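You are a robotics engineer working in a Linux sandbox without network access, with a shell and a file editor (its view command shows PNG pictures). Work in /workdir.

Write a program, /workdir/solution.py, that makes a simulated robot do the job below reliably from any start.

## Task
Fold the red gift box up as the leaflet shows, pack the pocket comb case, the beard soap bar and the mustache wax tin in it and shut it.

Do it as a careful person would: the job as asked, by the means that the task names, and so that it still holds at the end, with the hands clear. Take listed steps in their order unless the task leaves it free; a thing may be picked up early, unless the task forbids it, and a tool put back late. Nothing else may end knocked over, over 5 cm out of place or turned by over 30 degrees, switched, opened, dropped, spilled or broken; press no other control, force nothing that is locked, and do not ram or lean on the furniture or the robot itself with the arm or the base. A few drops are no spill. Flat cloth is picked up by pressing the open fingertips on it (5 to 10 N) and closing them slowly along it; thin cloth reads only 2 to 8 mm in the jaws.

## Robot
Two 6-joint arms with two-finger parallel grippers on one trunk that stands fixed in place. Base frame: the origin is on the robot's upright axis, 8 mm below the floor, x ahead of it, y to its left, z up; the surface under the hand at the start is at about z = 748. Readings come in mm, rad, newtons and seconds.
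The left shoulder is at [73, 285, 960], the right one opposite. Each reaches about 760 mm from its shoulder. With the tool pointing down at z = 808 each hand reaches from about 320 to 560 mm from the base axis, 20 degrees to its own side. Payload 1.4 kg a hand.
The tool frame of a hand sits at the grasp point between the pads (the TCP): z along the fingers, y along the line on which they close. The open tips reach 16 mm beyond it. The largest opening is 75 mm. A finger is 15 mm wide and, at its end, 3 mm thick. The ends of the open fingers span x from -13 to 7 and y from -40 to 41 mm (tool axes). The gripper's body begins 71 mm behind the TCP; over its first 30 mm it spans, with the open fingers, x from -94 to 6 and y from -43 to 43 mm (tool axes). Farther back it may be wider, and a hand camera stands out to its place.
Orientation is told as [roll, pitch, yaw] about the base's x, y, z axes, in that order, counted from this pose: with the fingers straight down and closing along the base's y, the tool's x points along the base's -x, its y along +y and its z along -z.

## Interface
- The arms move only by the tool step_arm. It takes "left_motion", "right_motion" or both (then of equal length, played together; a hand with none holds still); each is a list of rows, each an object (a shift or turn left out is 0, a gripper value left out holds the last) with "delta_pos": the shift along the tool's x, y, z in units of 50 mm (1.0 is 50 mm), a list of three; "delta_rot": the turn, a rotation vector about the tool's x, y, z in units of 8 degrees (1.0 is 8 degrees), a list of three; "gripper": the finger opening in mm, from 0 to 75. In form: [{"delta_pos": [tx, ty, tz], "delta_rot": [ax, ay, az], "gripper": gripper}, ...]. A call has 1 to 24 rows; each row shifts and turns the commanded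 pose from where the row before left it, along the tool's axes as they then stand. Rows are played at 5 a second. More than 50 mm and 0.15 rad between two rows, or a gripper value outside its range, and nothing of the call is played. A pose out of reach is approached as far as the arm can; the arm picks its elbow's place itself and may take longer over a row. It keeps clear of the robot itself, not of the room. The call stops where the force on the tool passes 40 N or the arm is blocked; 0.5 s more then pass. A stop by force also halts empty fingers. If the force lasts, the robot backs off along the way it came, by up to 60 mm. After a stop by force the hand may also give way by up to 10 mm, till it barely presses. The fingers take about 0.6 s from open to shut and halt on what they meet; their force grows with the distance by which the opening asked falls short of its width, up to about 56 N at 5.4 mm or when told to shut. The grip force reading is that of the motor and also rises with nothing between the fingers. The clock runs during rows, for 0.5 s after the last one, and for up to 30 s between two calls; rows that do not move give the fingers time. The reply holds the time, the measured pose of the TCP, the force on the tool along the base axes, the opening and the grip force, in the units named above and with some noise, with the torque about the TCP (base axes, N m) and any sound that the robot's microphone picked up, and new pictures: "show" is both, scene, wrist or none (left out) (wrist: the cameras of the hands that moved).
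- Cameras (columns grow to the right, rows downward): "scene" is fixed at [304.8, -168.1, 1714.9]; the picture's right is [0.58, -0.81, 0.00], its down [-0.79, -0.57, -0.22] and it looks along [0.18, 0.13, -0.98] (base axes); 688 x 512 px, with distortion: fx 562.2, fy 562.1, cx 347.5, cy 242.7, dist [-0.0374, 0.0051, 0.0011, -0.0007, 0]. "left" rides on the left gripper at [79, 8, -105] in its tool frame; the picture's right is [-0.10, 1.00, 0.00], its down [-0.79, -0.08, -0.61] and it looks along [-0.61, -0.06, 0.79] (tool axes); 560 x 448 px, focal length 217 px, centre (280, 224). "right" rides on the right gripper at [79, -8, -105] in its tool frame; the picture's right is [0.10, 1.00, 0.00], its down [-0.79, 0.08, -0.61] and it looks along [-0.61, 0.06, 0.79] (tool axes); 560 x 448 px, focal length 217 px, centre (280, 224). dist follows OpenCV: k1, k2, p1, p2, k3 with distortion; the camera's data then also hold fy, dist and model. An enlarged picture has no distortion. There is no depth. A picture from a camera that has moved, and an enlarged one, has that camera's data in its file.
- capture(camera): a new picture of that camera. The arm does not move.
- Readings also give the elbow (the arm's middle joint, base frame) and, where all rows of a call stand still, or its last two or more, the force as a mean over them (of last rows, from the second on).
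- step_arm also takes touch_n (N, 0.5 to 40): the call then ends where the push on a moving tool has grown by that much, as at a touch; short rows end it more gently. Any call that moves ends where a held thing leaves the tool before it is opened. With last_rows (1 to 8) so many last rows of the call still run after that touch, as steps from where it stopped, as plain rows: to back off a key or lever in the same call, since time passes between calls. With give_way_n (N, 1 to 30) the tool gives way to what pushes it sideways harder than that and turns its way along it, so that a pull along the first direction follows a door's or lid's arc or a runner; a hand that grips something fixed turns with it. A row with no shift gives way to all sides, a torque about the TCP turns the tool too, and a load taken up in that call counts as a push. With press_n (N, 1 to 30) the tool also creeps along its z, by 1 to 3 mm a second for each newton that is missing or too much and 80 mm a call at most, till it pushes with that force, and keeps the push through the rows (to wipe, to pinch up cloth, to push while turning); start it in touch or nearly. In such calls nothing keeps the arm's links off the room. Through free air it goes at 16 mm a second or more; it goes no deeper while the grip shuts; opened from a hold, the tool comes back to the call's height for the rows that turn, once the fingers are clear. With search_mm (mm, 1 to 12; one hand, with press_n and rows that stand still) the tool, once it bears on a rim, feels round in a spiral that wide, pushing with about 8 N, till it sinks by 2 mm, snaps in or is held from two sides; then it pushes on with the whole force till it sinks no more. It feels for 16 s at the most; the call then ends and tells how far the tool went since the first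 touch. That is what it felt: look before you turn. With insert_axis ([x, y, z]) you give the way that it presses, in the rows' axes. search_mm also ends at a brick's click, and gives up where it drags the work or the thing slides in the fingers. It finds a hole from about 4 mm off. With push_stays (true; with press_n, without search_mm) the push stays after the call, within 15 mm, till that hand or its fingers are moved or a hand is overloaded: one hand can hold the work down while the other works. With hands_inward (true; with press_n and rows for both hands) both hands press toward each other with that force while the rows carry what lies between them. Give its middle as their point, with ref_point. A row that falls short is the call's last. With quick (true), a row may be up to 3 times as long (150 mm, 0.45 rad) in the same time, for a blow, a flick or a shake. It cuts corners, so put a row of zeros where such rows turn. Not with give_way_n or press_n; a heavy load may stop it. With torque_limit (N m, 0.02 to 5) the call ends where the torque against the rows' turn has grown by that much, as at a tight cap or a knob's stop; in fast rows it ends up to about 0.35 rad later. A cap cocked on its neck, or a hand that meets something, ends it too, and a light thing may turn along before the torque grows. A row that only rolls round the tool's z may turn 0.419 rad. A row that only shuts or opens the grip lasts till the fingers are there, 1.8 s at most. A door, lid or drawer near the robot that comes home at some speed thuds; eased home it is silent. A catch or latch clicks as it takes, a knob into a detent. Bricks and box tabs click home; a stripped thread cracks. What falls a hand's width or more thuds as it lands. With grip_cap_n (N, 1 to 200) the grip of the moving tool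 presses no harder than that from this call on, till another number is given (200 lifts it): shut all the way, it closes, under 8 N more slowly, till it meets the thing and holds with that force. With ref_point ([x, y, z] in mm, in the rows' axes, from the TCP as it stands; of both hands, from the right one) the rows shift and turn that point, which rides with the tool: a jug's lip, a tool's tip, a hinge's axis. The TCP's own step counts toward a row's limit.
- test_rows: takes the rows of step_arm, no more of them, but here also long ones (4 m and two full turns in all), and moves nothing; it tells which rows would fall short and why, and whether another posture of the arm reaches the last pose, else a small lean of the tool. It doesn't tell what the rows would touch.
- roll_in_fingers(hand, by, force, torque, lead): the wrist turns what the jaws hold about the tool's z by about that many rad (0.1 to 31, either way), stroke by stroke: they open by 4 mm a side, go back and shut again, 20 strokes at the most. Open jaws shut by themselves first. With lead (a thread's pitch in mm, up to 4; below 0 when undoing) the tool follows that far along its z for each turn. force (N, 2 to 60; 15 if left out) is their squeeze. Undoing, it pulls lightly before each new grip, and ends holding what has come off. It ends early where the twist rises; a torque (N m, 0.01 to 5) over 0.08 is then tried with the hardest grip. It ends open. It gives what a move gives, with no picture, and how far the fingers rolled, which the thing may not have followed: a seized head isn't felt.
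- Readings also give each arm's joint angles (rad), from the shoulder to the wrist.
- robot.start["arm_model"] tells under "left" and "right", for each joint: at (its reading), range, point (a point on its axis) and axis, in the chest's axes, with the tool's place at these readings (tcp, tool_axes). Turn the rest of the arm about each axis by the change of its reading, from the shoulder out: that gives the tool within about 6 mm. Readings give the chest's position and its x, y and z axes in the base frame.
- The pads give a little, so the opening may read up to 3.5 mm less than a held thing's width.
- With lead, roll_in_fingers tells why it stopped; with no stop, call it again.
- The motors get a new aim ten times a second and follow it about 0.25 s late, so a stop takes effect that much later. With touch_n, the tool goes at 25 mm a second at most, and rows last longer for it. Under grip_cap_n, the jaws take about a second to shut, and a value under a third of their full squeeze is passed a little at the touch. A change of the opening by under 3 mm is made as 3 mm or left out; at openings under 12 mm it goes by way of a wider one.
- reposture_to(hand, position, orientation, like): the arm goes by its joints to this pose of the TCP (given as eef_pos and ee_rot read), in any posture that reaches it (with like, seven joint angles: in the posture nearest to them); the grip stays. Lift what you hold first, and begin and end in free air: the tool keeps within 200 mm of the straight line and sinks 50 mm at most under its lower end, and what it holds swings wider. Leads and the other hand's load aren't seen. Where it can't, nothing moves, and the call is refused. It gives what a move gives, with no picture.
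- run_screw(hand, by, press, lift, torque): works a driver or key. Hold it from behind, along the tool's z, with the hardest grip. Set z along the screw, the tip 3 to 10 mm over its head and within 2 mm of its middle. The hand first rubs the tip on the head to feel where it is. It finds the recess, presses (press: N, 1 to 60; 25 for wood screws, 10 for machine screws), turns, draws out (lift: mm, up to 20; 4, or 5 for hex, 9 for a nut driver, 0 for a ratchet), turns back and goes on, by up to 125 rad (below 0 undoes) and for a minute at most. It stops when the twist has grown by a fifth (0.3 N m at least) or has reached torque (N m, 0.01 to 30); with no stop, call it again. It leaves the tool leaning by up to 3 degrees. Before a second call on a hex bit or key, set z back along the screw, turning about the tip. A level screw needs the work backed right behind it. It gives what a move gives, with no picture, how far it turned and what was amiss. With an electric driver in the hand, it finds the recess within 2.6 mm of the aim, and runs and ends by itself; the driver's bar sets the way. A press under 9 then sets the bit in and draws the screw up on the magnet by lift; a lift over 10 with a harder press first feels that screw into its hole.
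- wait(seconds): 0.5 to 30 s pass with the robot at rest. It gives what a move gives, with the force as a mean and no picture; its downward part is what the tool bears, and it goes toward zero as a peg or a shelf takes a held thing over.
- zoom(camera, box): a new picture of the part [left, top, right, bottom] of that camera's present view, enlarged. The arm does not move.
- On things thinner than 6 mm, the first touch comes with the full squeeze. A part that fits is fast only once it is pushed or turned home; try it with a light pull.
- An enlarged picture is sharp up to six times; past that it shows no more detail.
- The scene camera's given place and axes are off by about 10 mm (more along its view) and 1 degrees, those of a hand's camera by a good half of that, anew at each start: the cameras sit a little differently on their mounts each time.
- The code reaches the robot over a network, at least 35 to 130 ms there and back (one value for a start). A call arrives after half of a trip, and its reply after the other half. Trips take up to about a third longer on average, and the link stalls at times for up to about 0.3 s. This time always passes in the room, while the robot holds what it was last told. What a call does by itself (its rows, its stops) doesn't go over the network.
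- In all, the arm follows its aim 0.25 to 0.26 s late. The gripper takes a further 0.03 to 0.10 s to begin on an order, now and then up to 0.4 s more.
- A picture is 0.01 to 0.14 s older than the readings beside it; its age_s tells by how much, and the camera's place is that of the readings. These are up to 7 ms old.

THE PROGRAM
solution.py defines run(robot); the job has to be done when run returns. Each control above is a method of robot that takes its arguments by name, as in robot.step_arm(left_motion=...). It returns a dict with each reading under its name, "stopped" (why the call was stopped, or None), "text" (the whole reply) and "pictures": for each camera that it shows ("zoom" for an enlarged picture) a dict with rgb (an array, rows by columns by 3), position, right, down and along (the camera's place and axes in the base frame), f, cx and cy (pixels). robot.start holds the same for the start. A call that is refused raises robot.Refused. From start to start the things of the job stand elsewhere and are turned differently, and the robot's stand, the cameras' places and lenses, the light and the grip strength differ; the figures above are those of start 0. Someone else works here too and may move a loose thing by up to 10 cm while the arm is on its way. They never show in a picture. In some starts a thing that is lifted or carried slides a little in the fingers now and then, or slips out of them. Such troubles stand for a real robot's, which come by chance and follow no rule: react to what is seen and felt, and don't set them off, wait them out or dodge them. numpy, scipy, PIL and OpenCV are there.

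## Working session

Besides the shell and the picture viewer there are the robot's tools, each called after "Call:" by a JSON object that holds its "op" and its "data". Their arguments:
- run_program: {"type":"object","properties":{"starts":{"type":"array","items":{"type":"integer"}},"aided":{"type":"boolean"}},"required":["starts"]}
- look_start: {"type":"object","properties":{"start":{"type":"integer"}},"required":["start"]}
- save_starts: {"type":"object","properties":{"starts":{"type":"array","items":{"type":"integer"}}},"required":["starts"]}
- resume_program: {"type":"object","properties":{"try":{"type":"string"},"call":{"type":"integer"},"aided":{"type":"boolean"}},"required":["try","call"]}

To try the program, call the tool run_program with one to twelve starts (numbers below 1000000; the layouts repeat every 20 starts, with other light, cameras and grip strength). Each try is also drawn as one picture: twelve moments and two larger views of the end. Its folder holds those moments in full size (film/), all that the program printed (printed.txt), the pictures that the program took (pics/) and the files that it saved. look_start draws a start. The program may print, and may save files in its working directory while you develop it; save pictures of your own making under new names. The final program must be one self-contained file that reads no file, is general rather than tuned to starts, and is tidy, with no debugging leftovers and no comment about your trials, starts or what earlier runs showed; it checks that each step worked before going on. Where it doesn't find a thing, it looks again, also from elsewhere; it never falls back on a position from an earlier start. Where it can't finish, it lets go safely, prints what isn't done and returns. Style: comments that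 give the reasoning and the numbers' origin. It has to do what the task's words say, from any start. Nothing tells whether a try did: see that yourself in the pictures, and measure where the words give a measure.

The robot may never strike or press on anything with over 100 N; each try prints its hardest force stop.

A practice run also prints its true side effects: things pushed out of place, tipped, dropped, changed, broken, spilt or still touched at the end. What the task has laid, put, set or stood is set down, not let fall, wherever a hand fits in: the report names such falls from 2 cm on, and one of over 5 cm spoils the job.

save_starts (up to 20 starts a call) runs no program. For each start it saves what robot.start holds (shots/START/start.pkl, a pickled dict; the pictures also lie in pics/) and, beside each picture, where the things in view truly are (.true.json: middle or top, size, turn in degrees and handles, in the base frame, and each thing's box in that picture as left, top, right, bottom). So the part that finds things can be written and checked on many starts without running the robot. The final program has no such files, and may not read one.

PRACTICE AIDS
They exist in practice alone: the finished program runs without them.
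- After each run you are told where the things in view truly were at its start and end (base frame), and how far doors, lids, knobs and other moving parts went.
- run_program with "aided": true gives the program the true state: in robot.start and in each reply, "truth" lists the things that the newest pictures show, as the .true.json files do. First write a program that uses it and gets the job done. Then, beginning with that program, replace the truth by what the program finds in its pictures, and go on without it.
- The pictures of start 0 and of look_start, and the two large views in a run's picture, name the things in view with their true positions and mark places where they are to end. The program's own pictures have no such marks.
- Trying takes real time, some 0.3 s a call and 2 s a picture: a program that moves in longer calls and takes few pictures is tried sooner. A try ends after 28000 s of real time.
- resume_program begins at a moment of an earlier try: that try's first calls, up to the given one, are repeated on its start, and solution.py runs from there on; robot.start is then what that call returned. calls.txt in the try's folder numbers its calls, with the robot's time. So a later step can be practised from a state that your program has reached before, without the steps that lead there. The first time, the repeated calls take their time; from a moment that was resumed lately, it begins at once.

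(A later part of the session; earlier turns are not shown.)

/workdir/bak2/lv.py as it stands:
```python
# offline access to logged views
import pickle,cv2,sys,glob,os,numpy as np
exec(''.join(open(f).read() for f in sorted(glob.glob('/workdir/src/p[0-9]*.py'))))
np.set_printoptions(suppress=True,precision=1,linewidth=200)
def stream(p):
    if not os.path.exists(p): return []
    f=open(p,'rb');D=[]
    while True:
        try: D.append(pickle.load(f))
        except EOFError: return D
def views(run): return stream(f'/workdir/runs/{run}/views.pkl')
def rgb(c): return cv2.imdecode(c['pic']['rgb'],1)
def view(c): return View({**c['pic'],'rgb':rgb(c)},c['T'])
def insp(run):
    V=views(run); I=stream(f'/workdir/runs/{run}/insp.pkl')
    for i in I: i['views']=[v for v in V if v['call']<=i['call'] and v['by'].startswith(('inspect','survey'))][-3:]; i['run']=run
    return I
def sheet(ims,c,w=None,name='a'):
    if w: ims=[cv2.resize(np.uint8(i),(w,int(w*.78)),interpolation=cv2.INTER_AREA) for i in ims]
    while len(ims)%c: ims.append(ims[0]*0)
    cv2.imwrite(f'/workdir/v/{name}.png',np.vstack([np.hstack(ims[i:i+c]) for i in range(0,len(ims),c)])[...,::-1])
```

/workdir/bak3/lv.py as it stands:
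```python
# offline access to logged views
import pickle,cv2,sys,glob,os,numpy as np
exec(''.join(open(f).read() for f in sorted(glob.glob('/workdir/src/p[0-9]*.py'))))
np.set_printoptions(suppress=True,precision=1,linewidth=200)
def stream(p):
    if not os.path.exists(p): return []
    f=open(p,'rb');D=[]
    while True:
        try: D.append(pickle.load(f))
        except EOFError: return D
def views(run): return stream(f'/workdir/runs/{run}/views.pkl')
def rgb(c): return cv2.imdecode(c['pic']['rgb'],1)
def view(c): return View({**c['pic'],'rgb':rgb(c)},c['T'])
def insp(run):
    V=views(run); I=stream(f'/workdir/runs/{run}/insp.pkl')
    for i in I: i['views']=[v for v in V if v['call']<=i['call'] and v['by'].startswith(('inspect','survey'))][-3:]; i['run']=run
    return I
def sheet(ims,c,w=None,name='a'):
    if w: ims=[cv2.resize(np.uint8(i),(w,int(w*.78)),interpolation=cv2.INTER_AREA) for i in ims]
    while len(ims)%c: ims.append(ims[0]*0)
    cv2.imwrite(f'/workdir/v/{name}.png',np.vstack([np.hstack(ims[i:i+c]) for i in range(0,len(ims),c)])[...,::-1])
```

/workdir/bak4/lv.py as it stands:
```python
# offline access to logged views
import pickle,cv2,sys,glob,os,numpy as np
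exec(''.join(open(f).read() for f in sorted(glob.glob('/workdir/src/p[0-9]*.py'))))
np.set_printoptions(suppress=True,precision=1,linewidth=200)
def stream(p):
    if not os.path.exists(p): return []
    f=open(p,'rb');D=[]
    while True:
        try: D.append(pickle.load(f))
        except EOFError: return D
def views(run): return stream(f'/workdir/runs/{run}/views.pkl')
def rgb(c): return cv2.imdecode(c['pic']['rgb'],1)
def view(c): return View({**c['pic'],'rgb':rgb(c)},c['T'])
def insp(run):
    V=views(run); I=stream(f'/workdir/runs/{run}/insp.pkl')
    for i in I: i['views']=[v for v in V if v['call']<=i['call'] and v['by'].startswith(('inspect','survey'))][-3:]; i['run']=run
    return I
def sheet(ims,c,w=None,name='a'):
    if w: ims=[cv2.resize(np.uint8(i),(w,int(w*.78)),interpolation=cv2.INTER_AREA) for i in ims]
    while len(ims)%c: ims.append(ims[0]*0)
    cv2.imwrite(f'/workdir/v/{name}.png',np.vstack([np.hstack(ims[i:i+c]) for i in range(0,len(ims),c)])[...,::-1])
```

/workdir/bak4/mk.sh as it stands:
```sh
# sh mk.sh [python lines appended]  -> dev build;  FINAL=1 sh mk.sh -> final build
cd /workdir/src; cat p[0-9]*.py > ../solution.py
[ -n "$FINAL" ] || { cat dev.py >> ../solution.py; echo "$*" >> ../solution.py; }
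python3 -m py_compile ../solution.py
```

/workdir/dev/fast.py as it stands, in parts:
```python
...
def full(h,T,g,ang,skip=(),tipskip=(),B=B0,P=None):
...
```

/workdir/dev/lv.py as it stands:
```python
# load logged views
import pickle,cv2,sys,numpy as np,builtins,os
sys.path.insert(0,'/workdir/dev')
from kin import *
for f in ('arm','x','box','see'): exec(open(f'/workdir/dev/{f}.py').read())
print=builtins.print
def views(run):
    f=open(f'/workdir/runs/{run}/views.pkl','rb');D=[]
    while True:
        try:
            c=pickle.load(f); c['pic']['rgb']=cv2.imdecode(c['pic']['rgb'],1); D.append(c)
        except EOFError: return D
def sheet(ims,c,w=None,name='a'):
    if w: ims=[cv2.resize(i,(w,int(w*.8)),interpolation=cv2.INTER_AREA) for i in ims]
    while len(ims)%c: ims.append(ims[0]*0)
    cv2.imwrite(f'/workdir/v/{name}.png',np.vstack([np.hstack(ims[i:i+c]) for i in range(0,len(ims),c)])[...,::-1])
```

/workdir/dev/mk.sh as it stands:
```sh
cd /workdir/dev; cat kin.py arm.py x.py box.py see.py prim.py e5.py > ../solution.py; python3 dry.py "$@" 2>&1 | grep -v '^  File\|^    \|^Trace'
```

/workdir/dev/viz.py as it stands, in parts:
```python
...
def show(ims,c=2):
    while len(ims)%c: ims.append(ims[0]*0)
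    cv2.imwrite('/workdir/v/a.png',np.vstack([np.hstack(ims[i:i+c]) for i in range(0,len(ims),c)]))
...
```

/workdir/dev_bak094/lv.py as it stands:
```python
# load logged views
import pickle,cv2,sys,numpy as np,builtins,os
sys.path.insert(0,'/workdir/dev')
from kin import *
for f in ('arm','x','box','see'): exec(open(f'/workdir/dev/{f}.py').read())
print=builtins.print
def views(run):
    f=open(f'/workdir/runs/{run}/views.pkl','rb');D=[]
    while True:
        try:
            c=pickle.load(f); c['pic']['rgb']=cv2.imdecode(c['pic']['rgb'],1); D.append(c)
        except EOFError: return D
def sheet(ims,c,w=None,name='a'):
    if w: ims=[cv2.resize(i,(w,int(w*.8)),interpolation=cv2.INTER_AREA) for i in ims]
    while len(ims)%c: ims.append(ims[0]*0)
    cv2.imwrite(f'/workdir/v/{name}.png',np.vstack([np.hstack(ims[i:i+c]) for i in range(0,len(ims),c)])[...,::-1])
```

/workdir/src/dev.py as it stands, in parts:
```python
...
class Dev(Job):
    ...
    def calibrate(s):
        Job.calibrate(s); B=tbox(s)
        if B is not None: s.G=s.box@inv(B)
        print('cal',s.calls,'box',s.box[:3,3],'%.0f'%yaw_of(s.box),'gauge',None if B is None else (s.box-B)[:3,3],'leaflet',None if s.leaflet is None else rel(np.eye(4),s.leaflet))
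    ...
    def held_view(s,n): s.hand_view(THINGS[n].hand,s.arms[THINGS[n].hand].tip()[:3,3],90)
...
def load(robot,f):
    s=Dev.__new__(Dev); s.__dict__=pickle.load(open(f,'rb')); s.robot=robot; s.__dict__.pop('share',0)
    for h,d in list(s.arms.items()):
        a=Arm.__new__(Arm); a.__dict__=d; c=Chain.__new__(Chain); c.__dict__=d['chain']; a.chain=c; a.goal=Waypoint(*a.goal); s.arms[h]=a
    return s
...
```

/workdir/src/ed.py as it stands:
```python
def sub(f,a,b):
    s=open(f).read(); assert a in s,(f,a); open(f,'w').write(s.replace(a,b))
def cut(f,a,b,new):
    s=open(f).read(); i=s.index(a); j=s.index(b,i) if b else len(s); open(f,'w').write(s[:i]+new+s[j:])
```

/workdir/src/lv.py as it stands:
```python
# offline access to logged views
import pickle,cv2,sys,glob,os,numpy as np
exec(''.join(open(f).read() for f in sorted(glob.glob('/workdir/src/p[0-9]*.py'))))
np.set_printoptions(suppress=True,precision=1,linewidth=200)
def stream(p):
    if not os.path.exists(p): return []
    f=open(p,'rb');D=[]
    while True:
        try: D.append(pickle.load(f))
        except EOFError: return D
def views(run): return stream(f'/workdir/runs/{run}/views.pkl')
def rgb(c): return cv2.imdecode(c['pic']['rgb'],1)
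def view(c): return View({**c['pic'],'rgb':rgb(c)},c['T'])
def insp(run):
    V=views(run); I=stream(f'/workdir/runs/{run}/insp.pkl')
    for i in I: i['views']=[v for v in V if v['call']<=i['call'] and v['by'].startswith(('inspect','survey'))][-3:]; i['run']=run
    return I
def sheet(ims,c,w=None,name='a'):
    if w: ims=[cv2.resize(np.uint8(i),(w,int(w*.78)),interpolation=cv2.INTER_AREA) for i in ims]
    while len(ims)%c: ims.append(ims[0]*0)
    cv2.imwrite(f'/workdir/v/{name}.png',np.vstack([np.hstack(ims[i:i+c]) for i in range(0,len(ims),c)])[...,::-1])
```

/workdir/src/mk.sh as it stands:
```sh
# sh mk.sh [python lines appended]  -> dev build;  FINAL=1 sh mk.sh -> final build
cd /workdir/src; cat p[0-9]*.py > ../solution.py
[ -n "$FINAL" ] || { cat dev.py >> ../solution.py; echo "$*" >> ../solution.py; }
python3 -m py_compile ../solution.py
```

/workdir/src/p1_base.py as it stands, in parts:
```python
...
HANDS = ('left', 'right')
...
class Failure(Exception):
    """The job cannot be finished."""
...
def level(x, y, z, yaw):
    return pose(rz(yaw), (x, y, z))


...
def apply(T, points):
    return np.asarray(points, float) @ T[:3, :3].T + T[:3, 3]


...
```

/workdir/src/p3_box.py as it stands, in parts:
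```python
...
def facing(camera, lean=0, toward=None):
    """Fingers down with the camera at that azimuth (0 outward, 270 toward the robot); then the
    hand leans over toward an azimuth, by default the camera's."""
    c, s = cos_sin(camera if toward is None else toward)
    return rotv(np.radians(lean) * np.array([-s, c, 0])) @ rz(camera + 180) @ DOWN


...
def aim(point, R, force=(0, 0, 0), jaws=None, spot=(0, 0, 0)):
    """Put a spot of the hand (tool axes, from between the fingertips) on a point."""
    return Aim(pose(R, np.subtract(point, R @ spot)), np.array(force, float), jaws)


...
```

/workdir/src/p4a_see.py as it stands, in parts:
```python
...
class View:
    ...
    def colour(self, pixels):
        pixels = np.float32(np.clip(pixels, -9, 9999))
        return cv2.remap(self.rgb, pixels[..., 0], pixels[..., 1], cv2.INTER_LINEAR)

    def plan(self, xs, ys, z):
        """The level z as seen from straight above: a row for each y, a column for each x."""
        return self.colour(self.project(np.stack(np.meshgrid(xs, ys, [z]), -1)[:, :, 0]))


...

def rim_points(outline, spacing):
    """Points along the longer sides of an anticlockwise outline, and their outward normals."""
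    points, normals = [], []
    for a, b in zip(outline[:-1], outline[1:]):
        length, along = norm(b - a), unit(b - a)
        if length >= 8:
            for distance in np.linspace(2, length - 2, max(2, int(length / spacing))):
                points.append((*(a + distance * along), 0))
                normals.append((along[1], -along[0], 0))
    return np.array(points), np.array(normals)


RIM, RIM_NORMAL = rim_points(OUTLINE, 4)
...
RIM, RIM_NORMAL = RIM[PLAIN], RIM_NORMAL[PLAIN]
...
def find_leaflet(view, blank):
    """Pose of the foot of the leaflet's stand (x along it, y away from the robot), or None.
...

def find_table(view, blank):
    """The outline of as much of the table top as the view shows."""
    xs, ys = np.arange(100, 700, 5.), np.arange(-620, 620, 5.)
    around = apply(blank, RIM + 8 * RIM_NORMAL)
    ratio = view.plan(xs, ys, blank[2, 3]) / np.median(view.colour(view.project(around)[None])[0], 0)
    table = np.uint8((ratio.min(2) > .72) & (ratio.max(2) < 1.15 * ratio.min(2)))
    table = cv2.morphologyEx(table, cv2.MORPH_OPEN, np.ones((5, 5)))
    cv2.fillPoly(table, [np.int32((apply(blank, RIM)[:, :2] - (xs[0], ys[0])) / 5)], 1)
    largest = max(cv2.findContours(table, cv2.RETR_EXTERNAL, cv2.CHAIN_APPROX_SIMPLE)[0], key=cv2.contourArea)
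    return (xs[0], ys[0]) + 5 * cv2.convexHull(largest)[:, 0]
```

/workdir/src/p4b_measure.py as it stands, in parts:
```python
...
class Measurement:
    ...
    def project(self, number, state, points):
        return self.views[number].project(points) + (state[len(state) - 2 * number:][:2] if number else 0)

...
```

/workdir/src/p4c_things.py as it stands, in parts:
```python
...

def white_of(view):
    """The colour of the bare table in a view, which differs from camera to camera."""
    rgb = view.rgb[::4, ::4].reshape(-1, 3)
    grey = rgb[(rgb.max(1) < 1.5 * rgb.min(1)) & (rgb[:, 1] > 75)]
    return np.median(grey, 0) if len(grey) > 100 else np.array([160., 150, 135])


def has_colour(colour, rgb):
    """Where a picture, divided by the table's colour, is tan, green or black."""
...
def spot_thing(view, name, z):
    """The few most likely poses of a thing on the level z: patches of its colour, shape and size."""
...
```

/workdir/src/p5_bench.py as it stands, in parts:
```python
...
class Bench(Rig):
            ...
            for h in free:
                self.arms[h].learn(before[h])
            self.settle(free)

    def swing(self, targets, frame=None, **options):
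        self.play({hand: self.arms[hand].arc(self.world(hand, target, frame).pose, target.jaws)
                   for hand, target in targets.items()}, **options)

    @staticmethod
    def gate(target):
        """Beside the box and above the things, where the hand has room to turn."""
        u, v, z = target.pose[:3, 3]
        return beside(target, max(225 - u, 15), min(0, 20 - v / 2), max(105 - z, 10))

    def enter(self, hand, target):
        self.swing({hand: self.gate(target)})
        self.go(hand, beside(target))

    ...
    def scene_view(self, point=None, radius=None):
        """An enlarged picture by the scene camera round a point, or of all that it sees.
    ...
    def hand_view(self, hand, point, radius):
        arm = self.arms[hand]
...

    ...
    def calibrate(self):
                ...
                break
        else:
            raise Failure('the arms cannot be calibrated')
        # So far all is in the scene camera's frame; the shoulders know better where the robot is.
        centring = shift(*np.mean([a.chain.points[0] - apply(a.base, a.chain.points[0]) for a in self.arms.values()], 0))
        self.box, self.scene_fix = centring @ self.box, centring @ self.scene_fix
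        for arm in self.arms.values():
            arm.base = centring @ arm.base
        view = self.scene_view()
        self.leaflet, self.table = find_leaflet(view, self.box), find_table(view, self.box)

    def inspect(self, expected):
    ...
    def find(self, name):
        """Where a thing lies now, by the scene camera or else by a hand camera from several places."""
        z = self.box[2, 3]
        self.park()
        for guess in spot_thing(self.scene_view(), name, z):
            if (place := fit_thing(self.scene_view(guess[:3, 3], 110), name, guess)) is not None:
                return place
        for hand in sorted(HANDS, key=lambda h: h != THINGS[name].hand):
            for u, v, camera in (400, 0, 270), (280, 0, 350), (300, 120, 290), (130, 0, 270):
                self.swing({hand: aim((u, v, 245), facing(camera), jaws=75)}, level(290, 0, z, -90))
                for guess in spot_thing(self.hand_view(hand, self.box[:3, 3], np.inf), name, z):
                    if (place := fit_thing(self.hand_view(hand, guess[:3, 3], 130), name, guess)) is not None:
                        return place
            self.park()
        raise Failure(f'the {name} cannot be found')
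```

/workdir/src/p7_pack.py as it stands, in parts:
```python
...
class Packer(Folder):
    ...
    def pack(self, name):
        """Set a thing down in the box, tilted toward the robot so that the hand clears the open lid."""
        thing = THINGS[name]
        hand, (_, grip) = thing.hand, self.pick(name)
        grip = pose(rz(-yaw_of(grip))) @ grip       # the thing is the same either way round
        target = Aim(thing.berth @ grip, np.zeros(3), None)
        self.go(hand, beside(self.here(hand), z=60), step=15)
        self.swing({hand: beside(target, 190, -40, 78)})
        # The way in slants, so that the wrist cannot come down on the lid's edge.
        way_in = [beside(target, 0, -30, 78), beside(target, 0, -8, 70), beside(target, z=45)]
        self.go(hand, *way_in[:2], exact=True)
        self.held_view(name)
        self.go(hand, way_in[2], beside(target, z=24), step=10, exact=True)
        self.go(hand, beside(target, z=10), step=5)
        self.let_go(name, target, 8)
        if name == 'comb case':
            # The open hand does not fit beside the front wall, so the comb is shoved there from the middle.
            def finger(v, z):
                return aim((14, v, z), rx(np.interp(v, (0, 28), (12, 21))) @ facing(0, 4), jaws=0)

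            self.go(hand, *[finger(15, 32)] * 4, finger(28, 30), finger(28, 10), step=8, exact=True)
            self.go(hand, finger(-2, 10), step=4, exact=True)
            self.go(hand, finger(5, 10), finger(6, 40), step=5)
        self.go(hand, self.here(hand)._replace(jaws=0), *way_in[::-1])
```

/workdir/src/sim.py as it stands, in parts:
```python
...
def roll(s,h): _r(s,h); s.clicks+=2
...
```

```bash
cd /workdir; cat runs/116_start34/o.txt | cut -c1-170;  grep -E "crease_ridge|roll_side" runs/116_start34/trace.txt | cut -c1-120 | head -27
```

```text
485 stand_back r b=91
509 drag
551 pop_side l Li=32(20) Lt=5(12)
577 raise_side l Li=37(22) Lo=49 Lt=-2(14)
607 crease_ridge l Li=16(24) Lo=53 Lt=59(54)
  !! 632 roll_side:30 heard: click, click
641 roll_side l Li=96 Lo=91 Lt=92(88)
-- fold_left_side 641
695 pop_side r Ri=6(13) Rt=27(19)
720 raise_side r Ri=1(13) Ro=47 Rt=41(31)
744 crease_ridge r Ri=30(13) Ro=53 Rt=39(56)
  !! 776 roll_side:30 heard: click, click
784 roll_side r sh0.71 Ri=73(92) Ro=92 Rt=111(88)
-- fold_right_side 784
837 pack c sh0.70
  in comb [ 13 -19 177]
879 pack s
  in soap [ 29  25 179]
  find err wax tin [-2.6 -5.2]
922 pack w
  in wax  [-46  20  90]
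-- pack_things 925
942 fold_wing l Lw=96
960 fold_wing r Rw=93
992 fold_tuck r sh0.70 tk=76
-- fold_flaps 992
1017 lower_lid r l=51 tk=74
1044 tuck_in r l=67 tk=106
1059 press_lid r sh0.72 l=91
-- shut_lid 1059
DONE
real 1144 s
588 crease_ridge:9 L[158.3  -8.5  71.6] g0 F[ 1  1 -1] 
592 crease_ridge:10 L[143.8  -7.3  72.7] g0 F[ 0 -1  0] 
593 crease_ridge:11 L[76.2 -6.  87.7] g0 F[ 0 -1  0]  Lo=86
594 crease_ridge:12 L[61.4 -7.1 67.6] g0 F[1 0 2]  Li=46 Lo=90 Lt=36
595 crease_ridge:16 L[59.9 -7.1 59.9] g0 F[0 0 7]  Li=36 Lt=59
596 crease_ridge:16 L[59.4 -6.8 55.9] g0 F[ 0  1 12]  Li=24 Lt=92
597 crease_ridge:16 L[59.8 -7.2 54.7] g0 F[ 0  2 15] 
598 crease_ridge:16 L[60.3 -8.2 52.8] g0 F[-1  2 19] 
599 crease_ridge:17 
601 crease_ridge:18 L[142.2  -5.5  77.7] g0 F[-1 -1  0]  Lo=51 Lt=54
607 crease_ridge l Li=16(24) Lo=53 Lt=59(54)
614 roll_side:19 L[129.1  -3.2  79.6] g66 F[1 1 0] 
619 roll_side:20 L[102.9  -2.6  54.6] g66 F[0 0 1]  Li=27 Lo=53 Lt=64
620 roll_side:21 L[66.5 -4.6 59.9] g66 F[ 1 -1  0]  Li=24 Lo=88 Lt=55
621 roll_side:23 L[67.9 -3.1 50. ] g51 F[ 0  0 -1]  Li=27 Lo=90 Lt=66
622 roll_side:23 L[68.1 -0.6 42. ] g42 F[ 2 -1  1]  Li=34 Lt=81
623 roll_side:23 L[71.   0.5 34.5] g33 F[ 1 -1  0]  Li=39 Lt=96
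624 roll_side:23 L[73.1  1.4 28.7] g29 F[ 1 -1  1]  Lfe=93 Li=43 Lt=102
625 roll_side:24 L[76.4  1.1 21.4] g24 F[ 3 -1  1]  Li=55
626 roll_side:26 L[78.1  0.9 21.5] g20 F[0 0 0]  Li=66 Lt=97
627 roll_side:26 L[80.7  1.6 21.5] g16 F[0 0 1]  Li=85 Lt=84
  !! 628 roll_side:26 stopped in row 4 (left hand): the held thing left the tool
629 roll_side:26 L[82.8  0.9 21.5] g9 F[0 1 2]  Lbe=91 Li=105 Lt=73
630 roll_side:27 L[84.3  1.7 21.8] g6 F[-1  2  0]  Lbe=90 Lfe=90 Li=110 Lt=70 Ri=0.8 Ro=-1.6 Rt=0.5
631 roll_side:28 L[84.   1.6 21.5] g6 F[-1  1  2]  Lt=72
  !! 632 roll_side:30 heard: click, click
632 roll_side:30 L[83.2 -0.5 13.6] g6 F[1 1 7]  Li=92 Lt=88 Ro=-1.0
```

View /workdir/runs/116_start34/film.png

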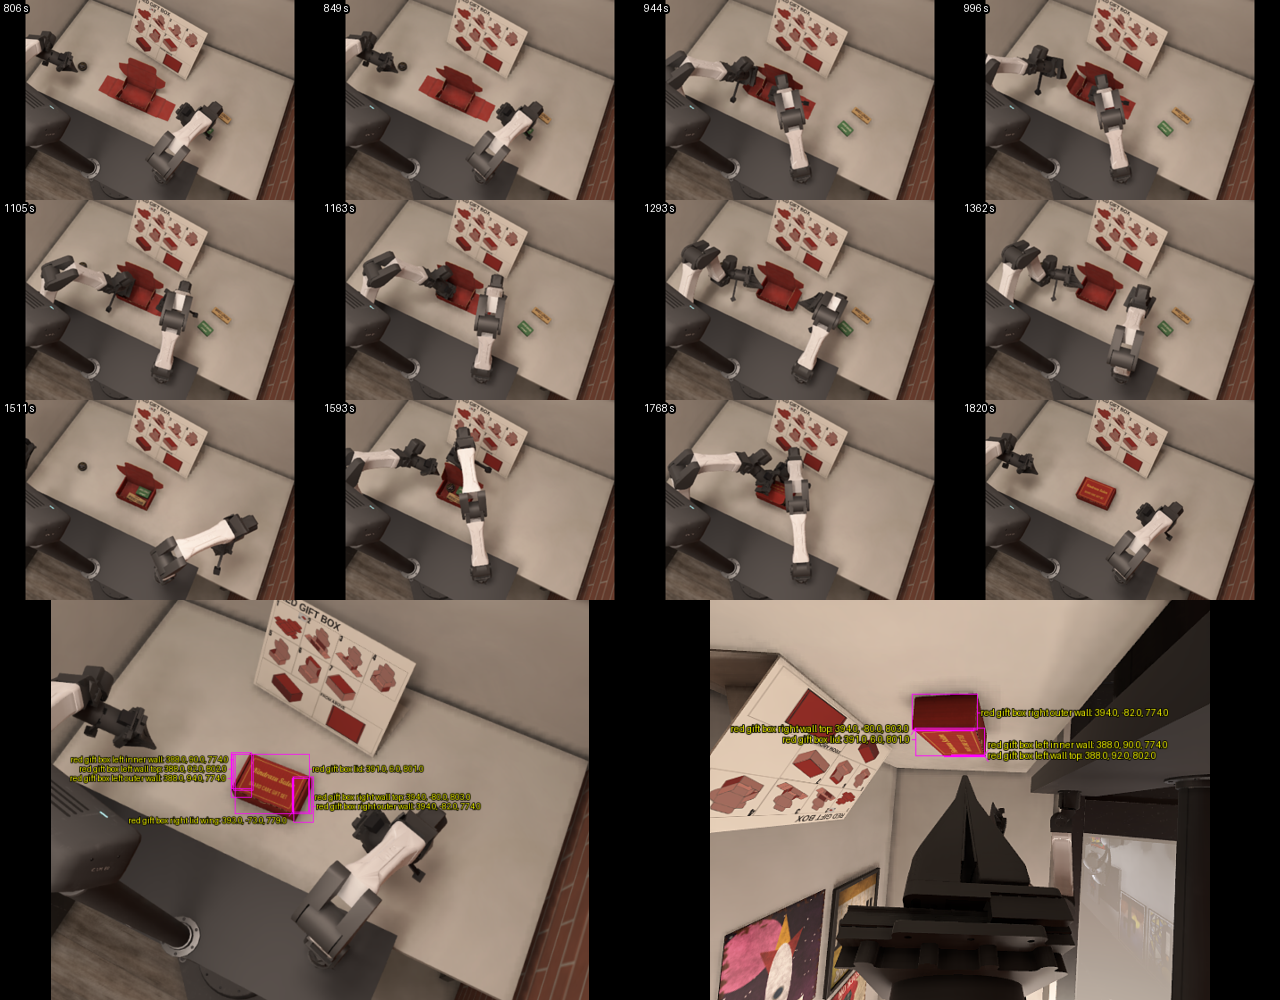

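```bash
cd /workdir; awk '/-- fold_right_side/,/-- pack_things/' runs/116_start34/trace.txt | grep -vE "pick:|find|withdraw|leave" | cut -c1-150 | head -50; cat runs/111_start{20,21,30}/o.txt | cut -c1-160 | head -30
```

```text
-- fold_right_side 784
805 pack:6 R[448.8  89.4  60.9] g33 F[ 0 -1 -1]  comb[-3 -1 -4] t1
810 pack:10 R[ 10.8 -11.5  79.1] g33 F[ 0  0 -1]  comb[-1 -2 -4] t10
816 pack:12 R[12.4 -3.9 33. ] g33 F[-1  1  0]  comb[-1 -2 -4] t10
817 pack:13 R[11.1 -2.6 20.6] g33 F[0 0 0]  comb[-1 -2 -3] t10
818 let_go:4 R[13.4 -5.5  8.9] g33 F[0 0 3]  comb[-1 -1 -3] t10
819 let_go:6 R[12.  -3.3  9.2] g41 F[0 0 1] 
820 let_go:7 R[10.7 -2.5 33.7] g41 F[-1  0 -1] 
825 pack:20 R[14.3 28.3 10.7] g0 F[ 1 -1  0] 
830 pack:21 R[14.1  0.6 10.2] g0 F[0 0 0] box[-0.7 -1.9  0. ]
831 pack:22 R[14.2  3.9 35.1] g0 F[ 1  0 -2] box[-0.7 -1.9  0. ]
832 pack:23 R[  9.2 -29.1  88.2] g0 F[-2  2 -1] box[-0.8 -1.9 -0.1]
837 pack c sh0.70
  in comb [ 13 -19 177]
860 pack:6 R[403.1 -14.7  62.1] g46 F[ 0  0 -1]  soap[-3  0 -5] t0
863 pack:10 R[26.4 13.3 83.7] g46 F[1 0 0]  soap[-2 -2 -7] t18
869 pack:12 R[29.6 24.1 36.2] g46 F[ 0  0 -1]  soap[-2 -2 -7] t18
870 pack:13 R[29.6 23.5 24.5] g46 F[0 0 0]  soap[-2 -2 -6] t18
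871 let_go:4 R[29.9 24.5 13.8] g46 F[0 0 2]  soap[-2 -3 -6] t19
872 let_go:6 R[29.3 25.9 14.4] g54 F[0 0 0] 
873 let_go:7 R[29.2 24.5 38.8] g54 F[ 1  0 -1] 
874 pack:23 R[25.5 -3.  92. ] g0 F[-1  2  0] 
879 pack s
  in soap [ 29  25 179]
901 pack:6 L[355.2  20.4  63.6] g50 F[ 0  0 -2]  wax [-4  2 -2] t0
906 pack:10 L[38.3 11.1 84.2] g50 F[-1  0 -1]  wax [-8  2  0] t13
912 pack:12 L[38.3 17.9 39. ] g50 F[-2  0 -1]  wax [-7  2  0] t13
913 pack:13 L[41.2 17.3 21.5] g50 F[0 0 0]  wax [-7  2  1] t14
914 let_go:4 L[42.8 16.6 12.1] g50 F[ 1 -1  4]  wax [-7  3  0] t14
915 let_go:6 L[43.8 19.4 13.7] g58 F[ 1 -1  1] 
916 let_go:7 L[41.1 21.6 39.7] g58 F[ 0 -1 -1] 
917 pack:23 L[42.1 -7.5 91.6] g0 F[1 1 0] 
922 pack w
  in wax  [-46  20  90]
-- pack_things 925
cal 42 box [ 392.8 -109.7  739.1] -63 gauge [-3.   4.3  2.1] leaflet [716.1 -87.5 -99.5]
-- calibrate 42
  find err comb case [-3.7  5. ]
  find err soap bar [-0.4  6.6]
  find err comb case [-3.9  5.4]
91 put_aside c
  find err comb case [-1.7  6.2]
move the wax tin aside: there is no room for the wax tin
128 put_aside w
move the wax tin aside: there is no room for the wax tin
160 put_aside w
move the wax tin aside: there is no room for the wax tin
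192 put_aside w
move the wax tin aside: there is no room for the wax tin
224 put_aside w
move the wax tin aside: there is no room for the wax tin
256 put_aside w
move the wax tin aside: there is no room for the wax tin
288 put_aside w
FAILED 295 Failure('could not move the wax tin aside') ['clear_table:1895', 'until:1850']
real 427 s
cal 42 box [283.5 -97.4 748.1] -99 gauge [-6.5 -2.1  0.1] leaflet [655.2 -84.7 -88.5]
-- calibrate 42
  find err soap bar [-2.4  7.3]
move the wax tin aside: there is no room for the wax tin
92 put_aside w
move the wax tin aside: there is no room for the wax tin
118 put_aside w
move the wax tin aside: there is no room for the wax tin
144 put_aside w
```

```bash
cd /workdir/src; cat > e.py <<'EOF'
from lv import *
ims=[]
for r in '111_start20','111_start21','111_start30','111_start33':
    d=pickle.load(open(f'/workdir/runs/{r}/calibrate.pkl','rb'))
    V=[v for v in views(r) if v['by'].startswith('calibrate')]; v=view(V[-1]); im=np.uint8(v.rgb).copy()
    P=v.project(np.c_[d['table'],np.full(len(d['table']),d['box'][2,3])]); cv2.polylines(im,[np.int32(P)],True,(0,255,0),1)
    for x in 300,400,500:
        for y in -500,-340,340,500: cv2.circle(im,tuple(np.int32(v.project(np.array([x,y,d['box'][2,3]]))).tolist()),3,(0,0,255),-1)
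    print(r,v.T[:3,3],d['table'].tolist()); ims.append(im)
sheet(ims,2,640)
EOF
OMP_NUM_THREADS=1 python3 e.py
```

```text
111_start20 [  98.7  549.3 1211. ] [[695.0, -620.0], [695.0, 310.0], [685.0, 320.0], [585.0, 380.0], [565.0, 390.0], [545.0, 390.0], [505.0, 365.0], [350.0, 265.0], [265.0, 210.0], [260.0, 205.0], [240.0, -35.0], [240.0, -65.0], [255.0, -620.0]]
111_start21 [  53.   618.9 1189. ] [[695.0, -620.0], [695.0, 210.0], [685.0, 220.0], [595.0, 295.0], [510.0, 365.0], [490.0, 380.0], [460.0, 380.0], [435.0, 370.0], [270.0, 300.0], [200.0, 270.0], [130.0, -170.0], [130.0, -225.0], [140.0, -415.0], [155.0, -565.0], [195.0, -620.0]]
111_start30 [ -49.7  527.9 1389.6] [[695.0, -575.0], [695.0, 410.0], [595.0, 460.0], [430.0, 540.0], [405.0, 540.0], [355.0, 495.0], [250.0, 400.0], [205.0, 355.0], [200.0, 0.0], [200.0, -25.0], [225.0, -120.0], [640.0, -575.0]]
111_start33 [ 249.3  605.6 1654.8] [[695.0, -620.0], [695.0, 575.0], [680.0, 575.0], [585.0, 560.0], [275.0, 510.0], [215.0, 500.0], [210.0, 485.0], [175.0, -115.0], [170.0, -205.0], [155.0, -565.0], [155.0, -590.0], [595.0, -620.0]]
```

View /workdir/v/a.png

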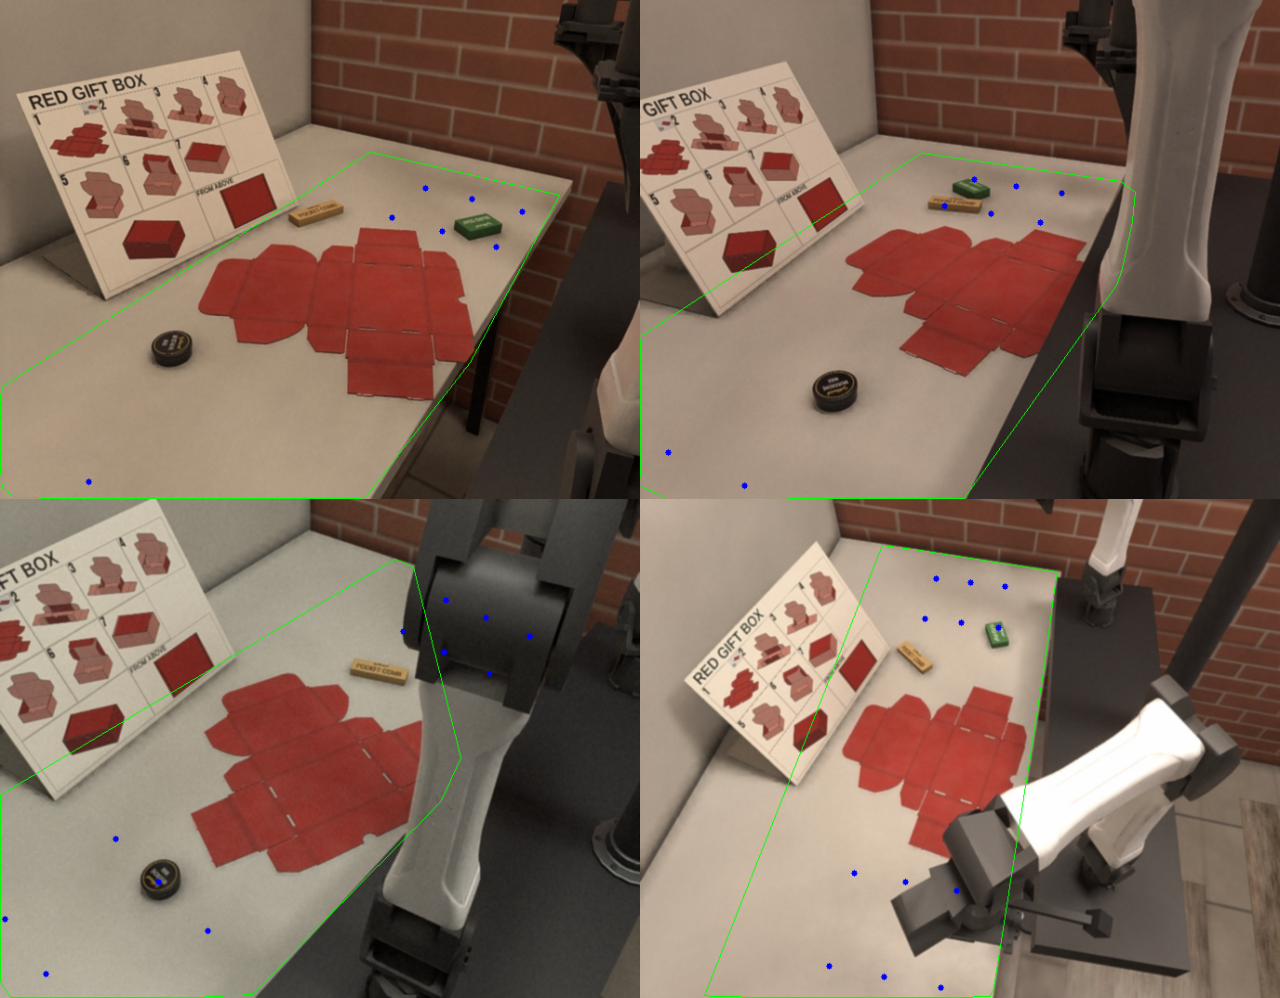

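```bash
cd /workdir/src; cat > e.py <<'EOF'
from ed import *
cut('p4a_see.py','def find_table',None,'''def find_table(views, blank):
    """The outline of as much of the table top as the views show.  The blank may hang over its edge."""
    xs, ys, cells = np.arange(100, 700, 5.), np.arange(-620, 620, 5.), []
    for view in views:
        pixels = view.project(np.stack(np.meshgrid(xs, ys, [blank[2, 3]]), -1)[:, :, 0])
        ratio = view.colour(pixels) / np.median(view.colour(view.project(apply(blank, RIM + 8 * RIM_NORMAL))[None])[0], 0)
        table = np.uint8((ratio.min(2) > .72) & (ratio.max(2) < 1.15 * ratio.min(2)))
        table = cv2.morphologyEx(table, cv2.MORPH_OPEN, np.ones((5, 5)))
        cells += [patch for patch in cv2.findContours(table, cv2.RETR_EXTERNAL, cv2.CHAIN_APPROX_SIMPLE)[0]
                  if cv2.contourArea(patch) > 1500]
    if not cells:
        raise Failure('the table cannot be made out')
    return (xs[0], ys[0]) + 5 * cv2.convexHull(np.vstack(cells))[:, 0]


'''.replace("        pixels = view.project(np.stack(np.meshgrid(xs, ys, [blank[2, 3]]), -1)[:, :, 0])\n        ratio = view.colour(pixels) / np.median(view.colour(view.project(apply(blank, RIM + 8 * RIM_NORMAL))[None])[0], 0)","        plan = view.plan(xs, ys, blank[2, 3])\n        ratio = plan / white_of(plan)"))
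sub('p4c_things.py','''def white_of(view):
    """The colour of the bare table in a view, which differs from camera to camera."""
    rgb = view.rgb[::4, ::4].reshape(-1, 3)
    grey = rgb[(rgb.max(1) < 1.5 * rgb.min(1)) & (rgb[:, 1] > 75)]
    return np.median(grey, 0) if len(grey) > 100 else np.array([160., 150, 135])


''','')
sub('p4c_things.py','white_of(view)','white_of(view.rgb)')
sub('p4a_see.py','def rim_points(','''def white_of(rgb):
    """The colour of the bare table in a picture, which differs from camera to camera."""
    rgb = rgb[::4, ::4].reshape(-1, 3)
    grey = rgb[(rgb.max(1) < 1.5 * rgb.min(1)) & (rgb[:, 1] > 75)]
    return np.median(grey, 0) if len(grey) > 100 else np.array([160., 150, 135])


def rim_points(''')
sub('p5_bench.py','''        view = self.scene_view()
        self.leaflet, self.table = find_leaflet(view, self.box), find_table(view, self.box)
''','''        self.leaflet = find_leaflet(self.scene_view(), self.box)
        self.table = find_table([self.scout(hand, 330, 0, 350) for hand in HANDS], self.box)
''')
sub('p5_bench.py','''    @staticmethod
    def window(''','''    def scout(self, hand, aside, ahead, camera):
        """All that a hand camera sees from high above the table, with the camera at that azimuth."""
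        self.swing({hand: aim((aside, ahead, 245), facing(camera), jaws=75)}, level(290, 0, self.box[2, 3], -90))
        return self.hand_view(hand, self.box[:3, 3], np.inf)

    @staticmethod
    def window(''')
sub('p5_bench.py','''            for u, v, camera in (400, 0, 270), (280, 0, 350), (300, 120, 290), (130, 0, 270):
                self.swing({hand: aim((u, v, 245), facing(camera), jaws=75)}, level(290, 0, z, -90))
                for guess in spot_thing(self.hand_view(hand, self.box[:3, 3], np.inf), name, z):
''','''            for outlook in (400, 0, 270), (280, 0, 350), (300, 120, 290), (130, 0, 270):
                for guess in spot_thing(self.scout(hand, *outlook), name, z):
''')
sub('p7_pack.py','        self.held_view(name)\n','')
EOF
python3 e.py; sh mk.sh; cat > e.py <<'EOF'
from lv import *
ims=[]
for r in sorted(glob.glob('/workdir/runs/1[01]*/views.pkl')):
    r=r.split('/')[-2]
    for c in views(r):
        if c['by'].startswith('find:') and c['cam']!='scene' and abs(abs(c['tips'][c['cam']][1,3])-280)<12 and c['pic']['f']/rgb(c).shape[1]<.4 and len(ims)<4:
            v=view(c); t=find_table([v],c['box']); im=np.uint8(v.rgb).copy()
            t2=np.vstack([np.linspace(a,b,10) for a,b in zip(t,np.roll(t,-1,0))])
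            cv2.polylines(im,[np.int32(v.project(np.c_[t2,np.full(len(t2),c['box'][2,3])]))],True,(0,255,0),1); ims.append(im); print(r,c['cam'],t.tolist()); break
sheet(ims,2,500)
EOF
OMP_NUM_THREADS=1 python3 e.py
```

```text
107_start20 left [[695.0, -65.0], [695.0, 345.0], [685.0, 360.0], [625.0, 425.0], [615.0, 435.0], [540.0, 435.0], [475.0, 430.0], [295.0, 415.0], [265.0, 410.0], [260.0, 385.0], [255.0, 175.0], [255.0, 65.0], [685.0, -65.0]]
```

View /workdir/v/a.png

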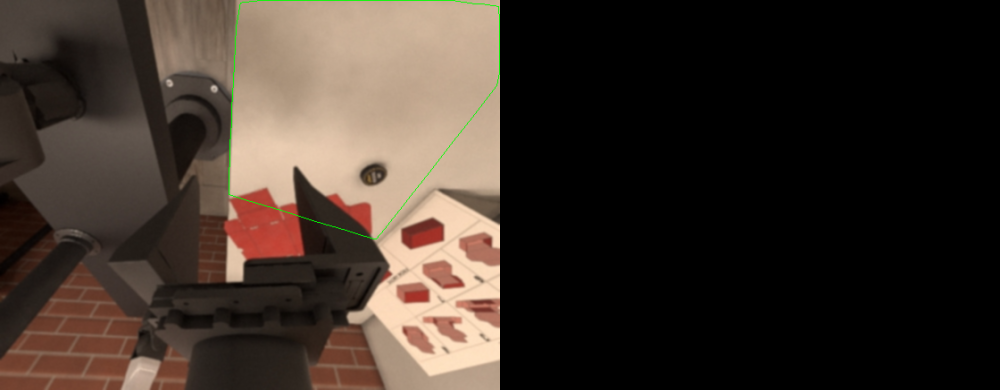

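```bash
cd /workdir/src; sed -i 's/self.scout(hand, 330, 0, 350)/self.scout(hand, 350, 0, 350)/' p5_bench.py; sed -i '/def held_view/d' dev.py sim.py; sh mk.sh; OMP_NUM_THREADS=1 python3 sim.py "range(20)" 0 | cut -c1-260
```

```text
0 r PcfetchPcPw.D.D..D...D... 
1 r Pw.D.D...D...D.. 
2 r Pc.D.D..D.D..... 
3 r PcPwPsfetchPs.DDDDD.D.D....... 
4 r PwPcPs.D.D..D...... 
5 r PwPcPs.D.D..D.....D. leaf6@stand_back/stand_back:19
6 r Pc.D.D..D.D..fetch.D.D. 
7 r PsPcPw.D.D.D.D..D...D. 
8 r PwCARD-LEAF.D.D...D..Dfetch... 
9 r PcPs.DD.D...D...D.D. 
10 r PsPc.D.D....D.... 
11 l PsPcPw.DD.D...D...D.. 
12 r PwPcPs.D.D..D...... 
13 l PsPc.D.D.....D.D.. 
14 l PsPw.DD.D.......D. 
15 r PsPwfetchPwPc.DDD.D..D..D..D.. 
16 r PsPw.DD.D....D..D.D. 
17 r Pc.D.D.D.D.D..D..D. 
18 r PwPcPs.D.D....D...D. 
19 r PsPw.DD.D.....D..D. 
```

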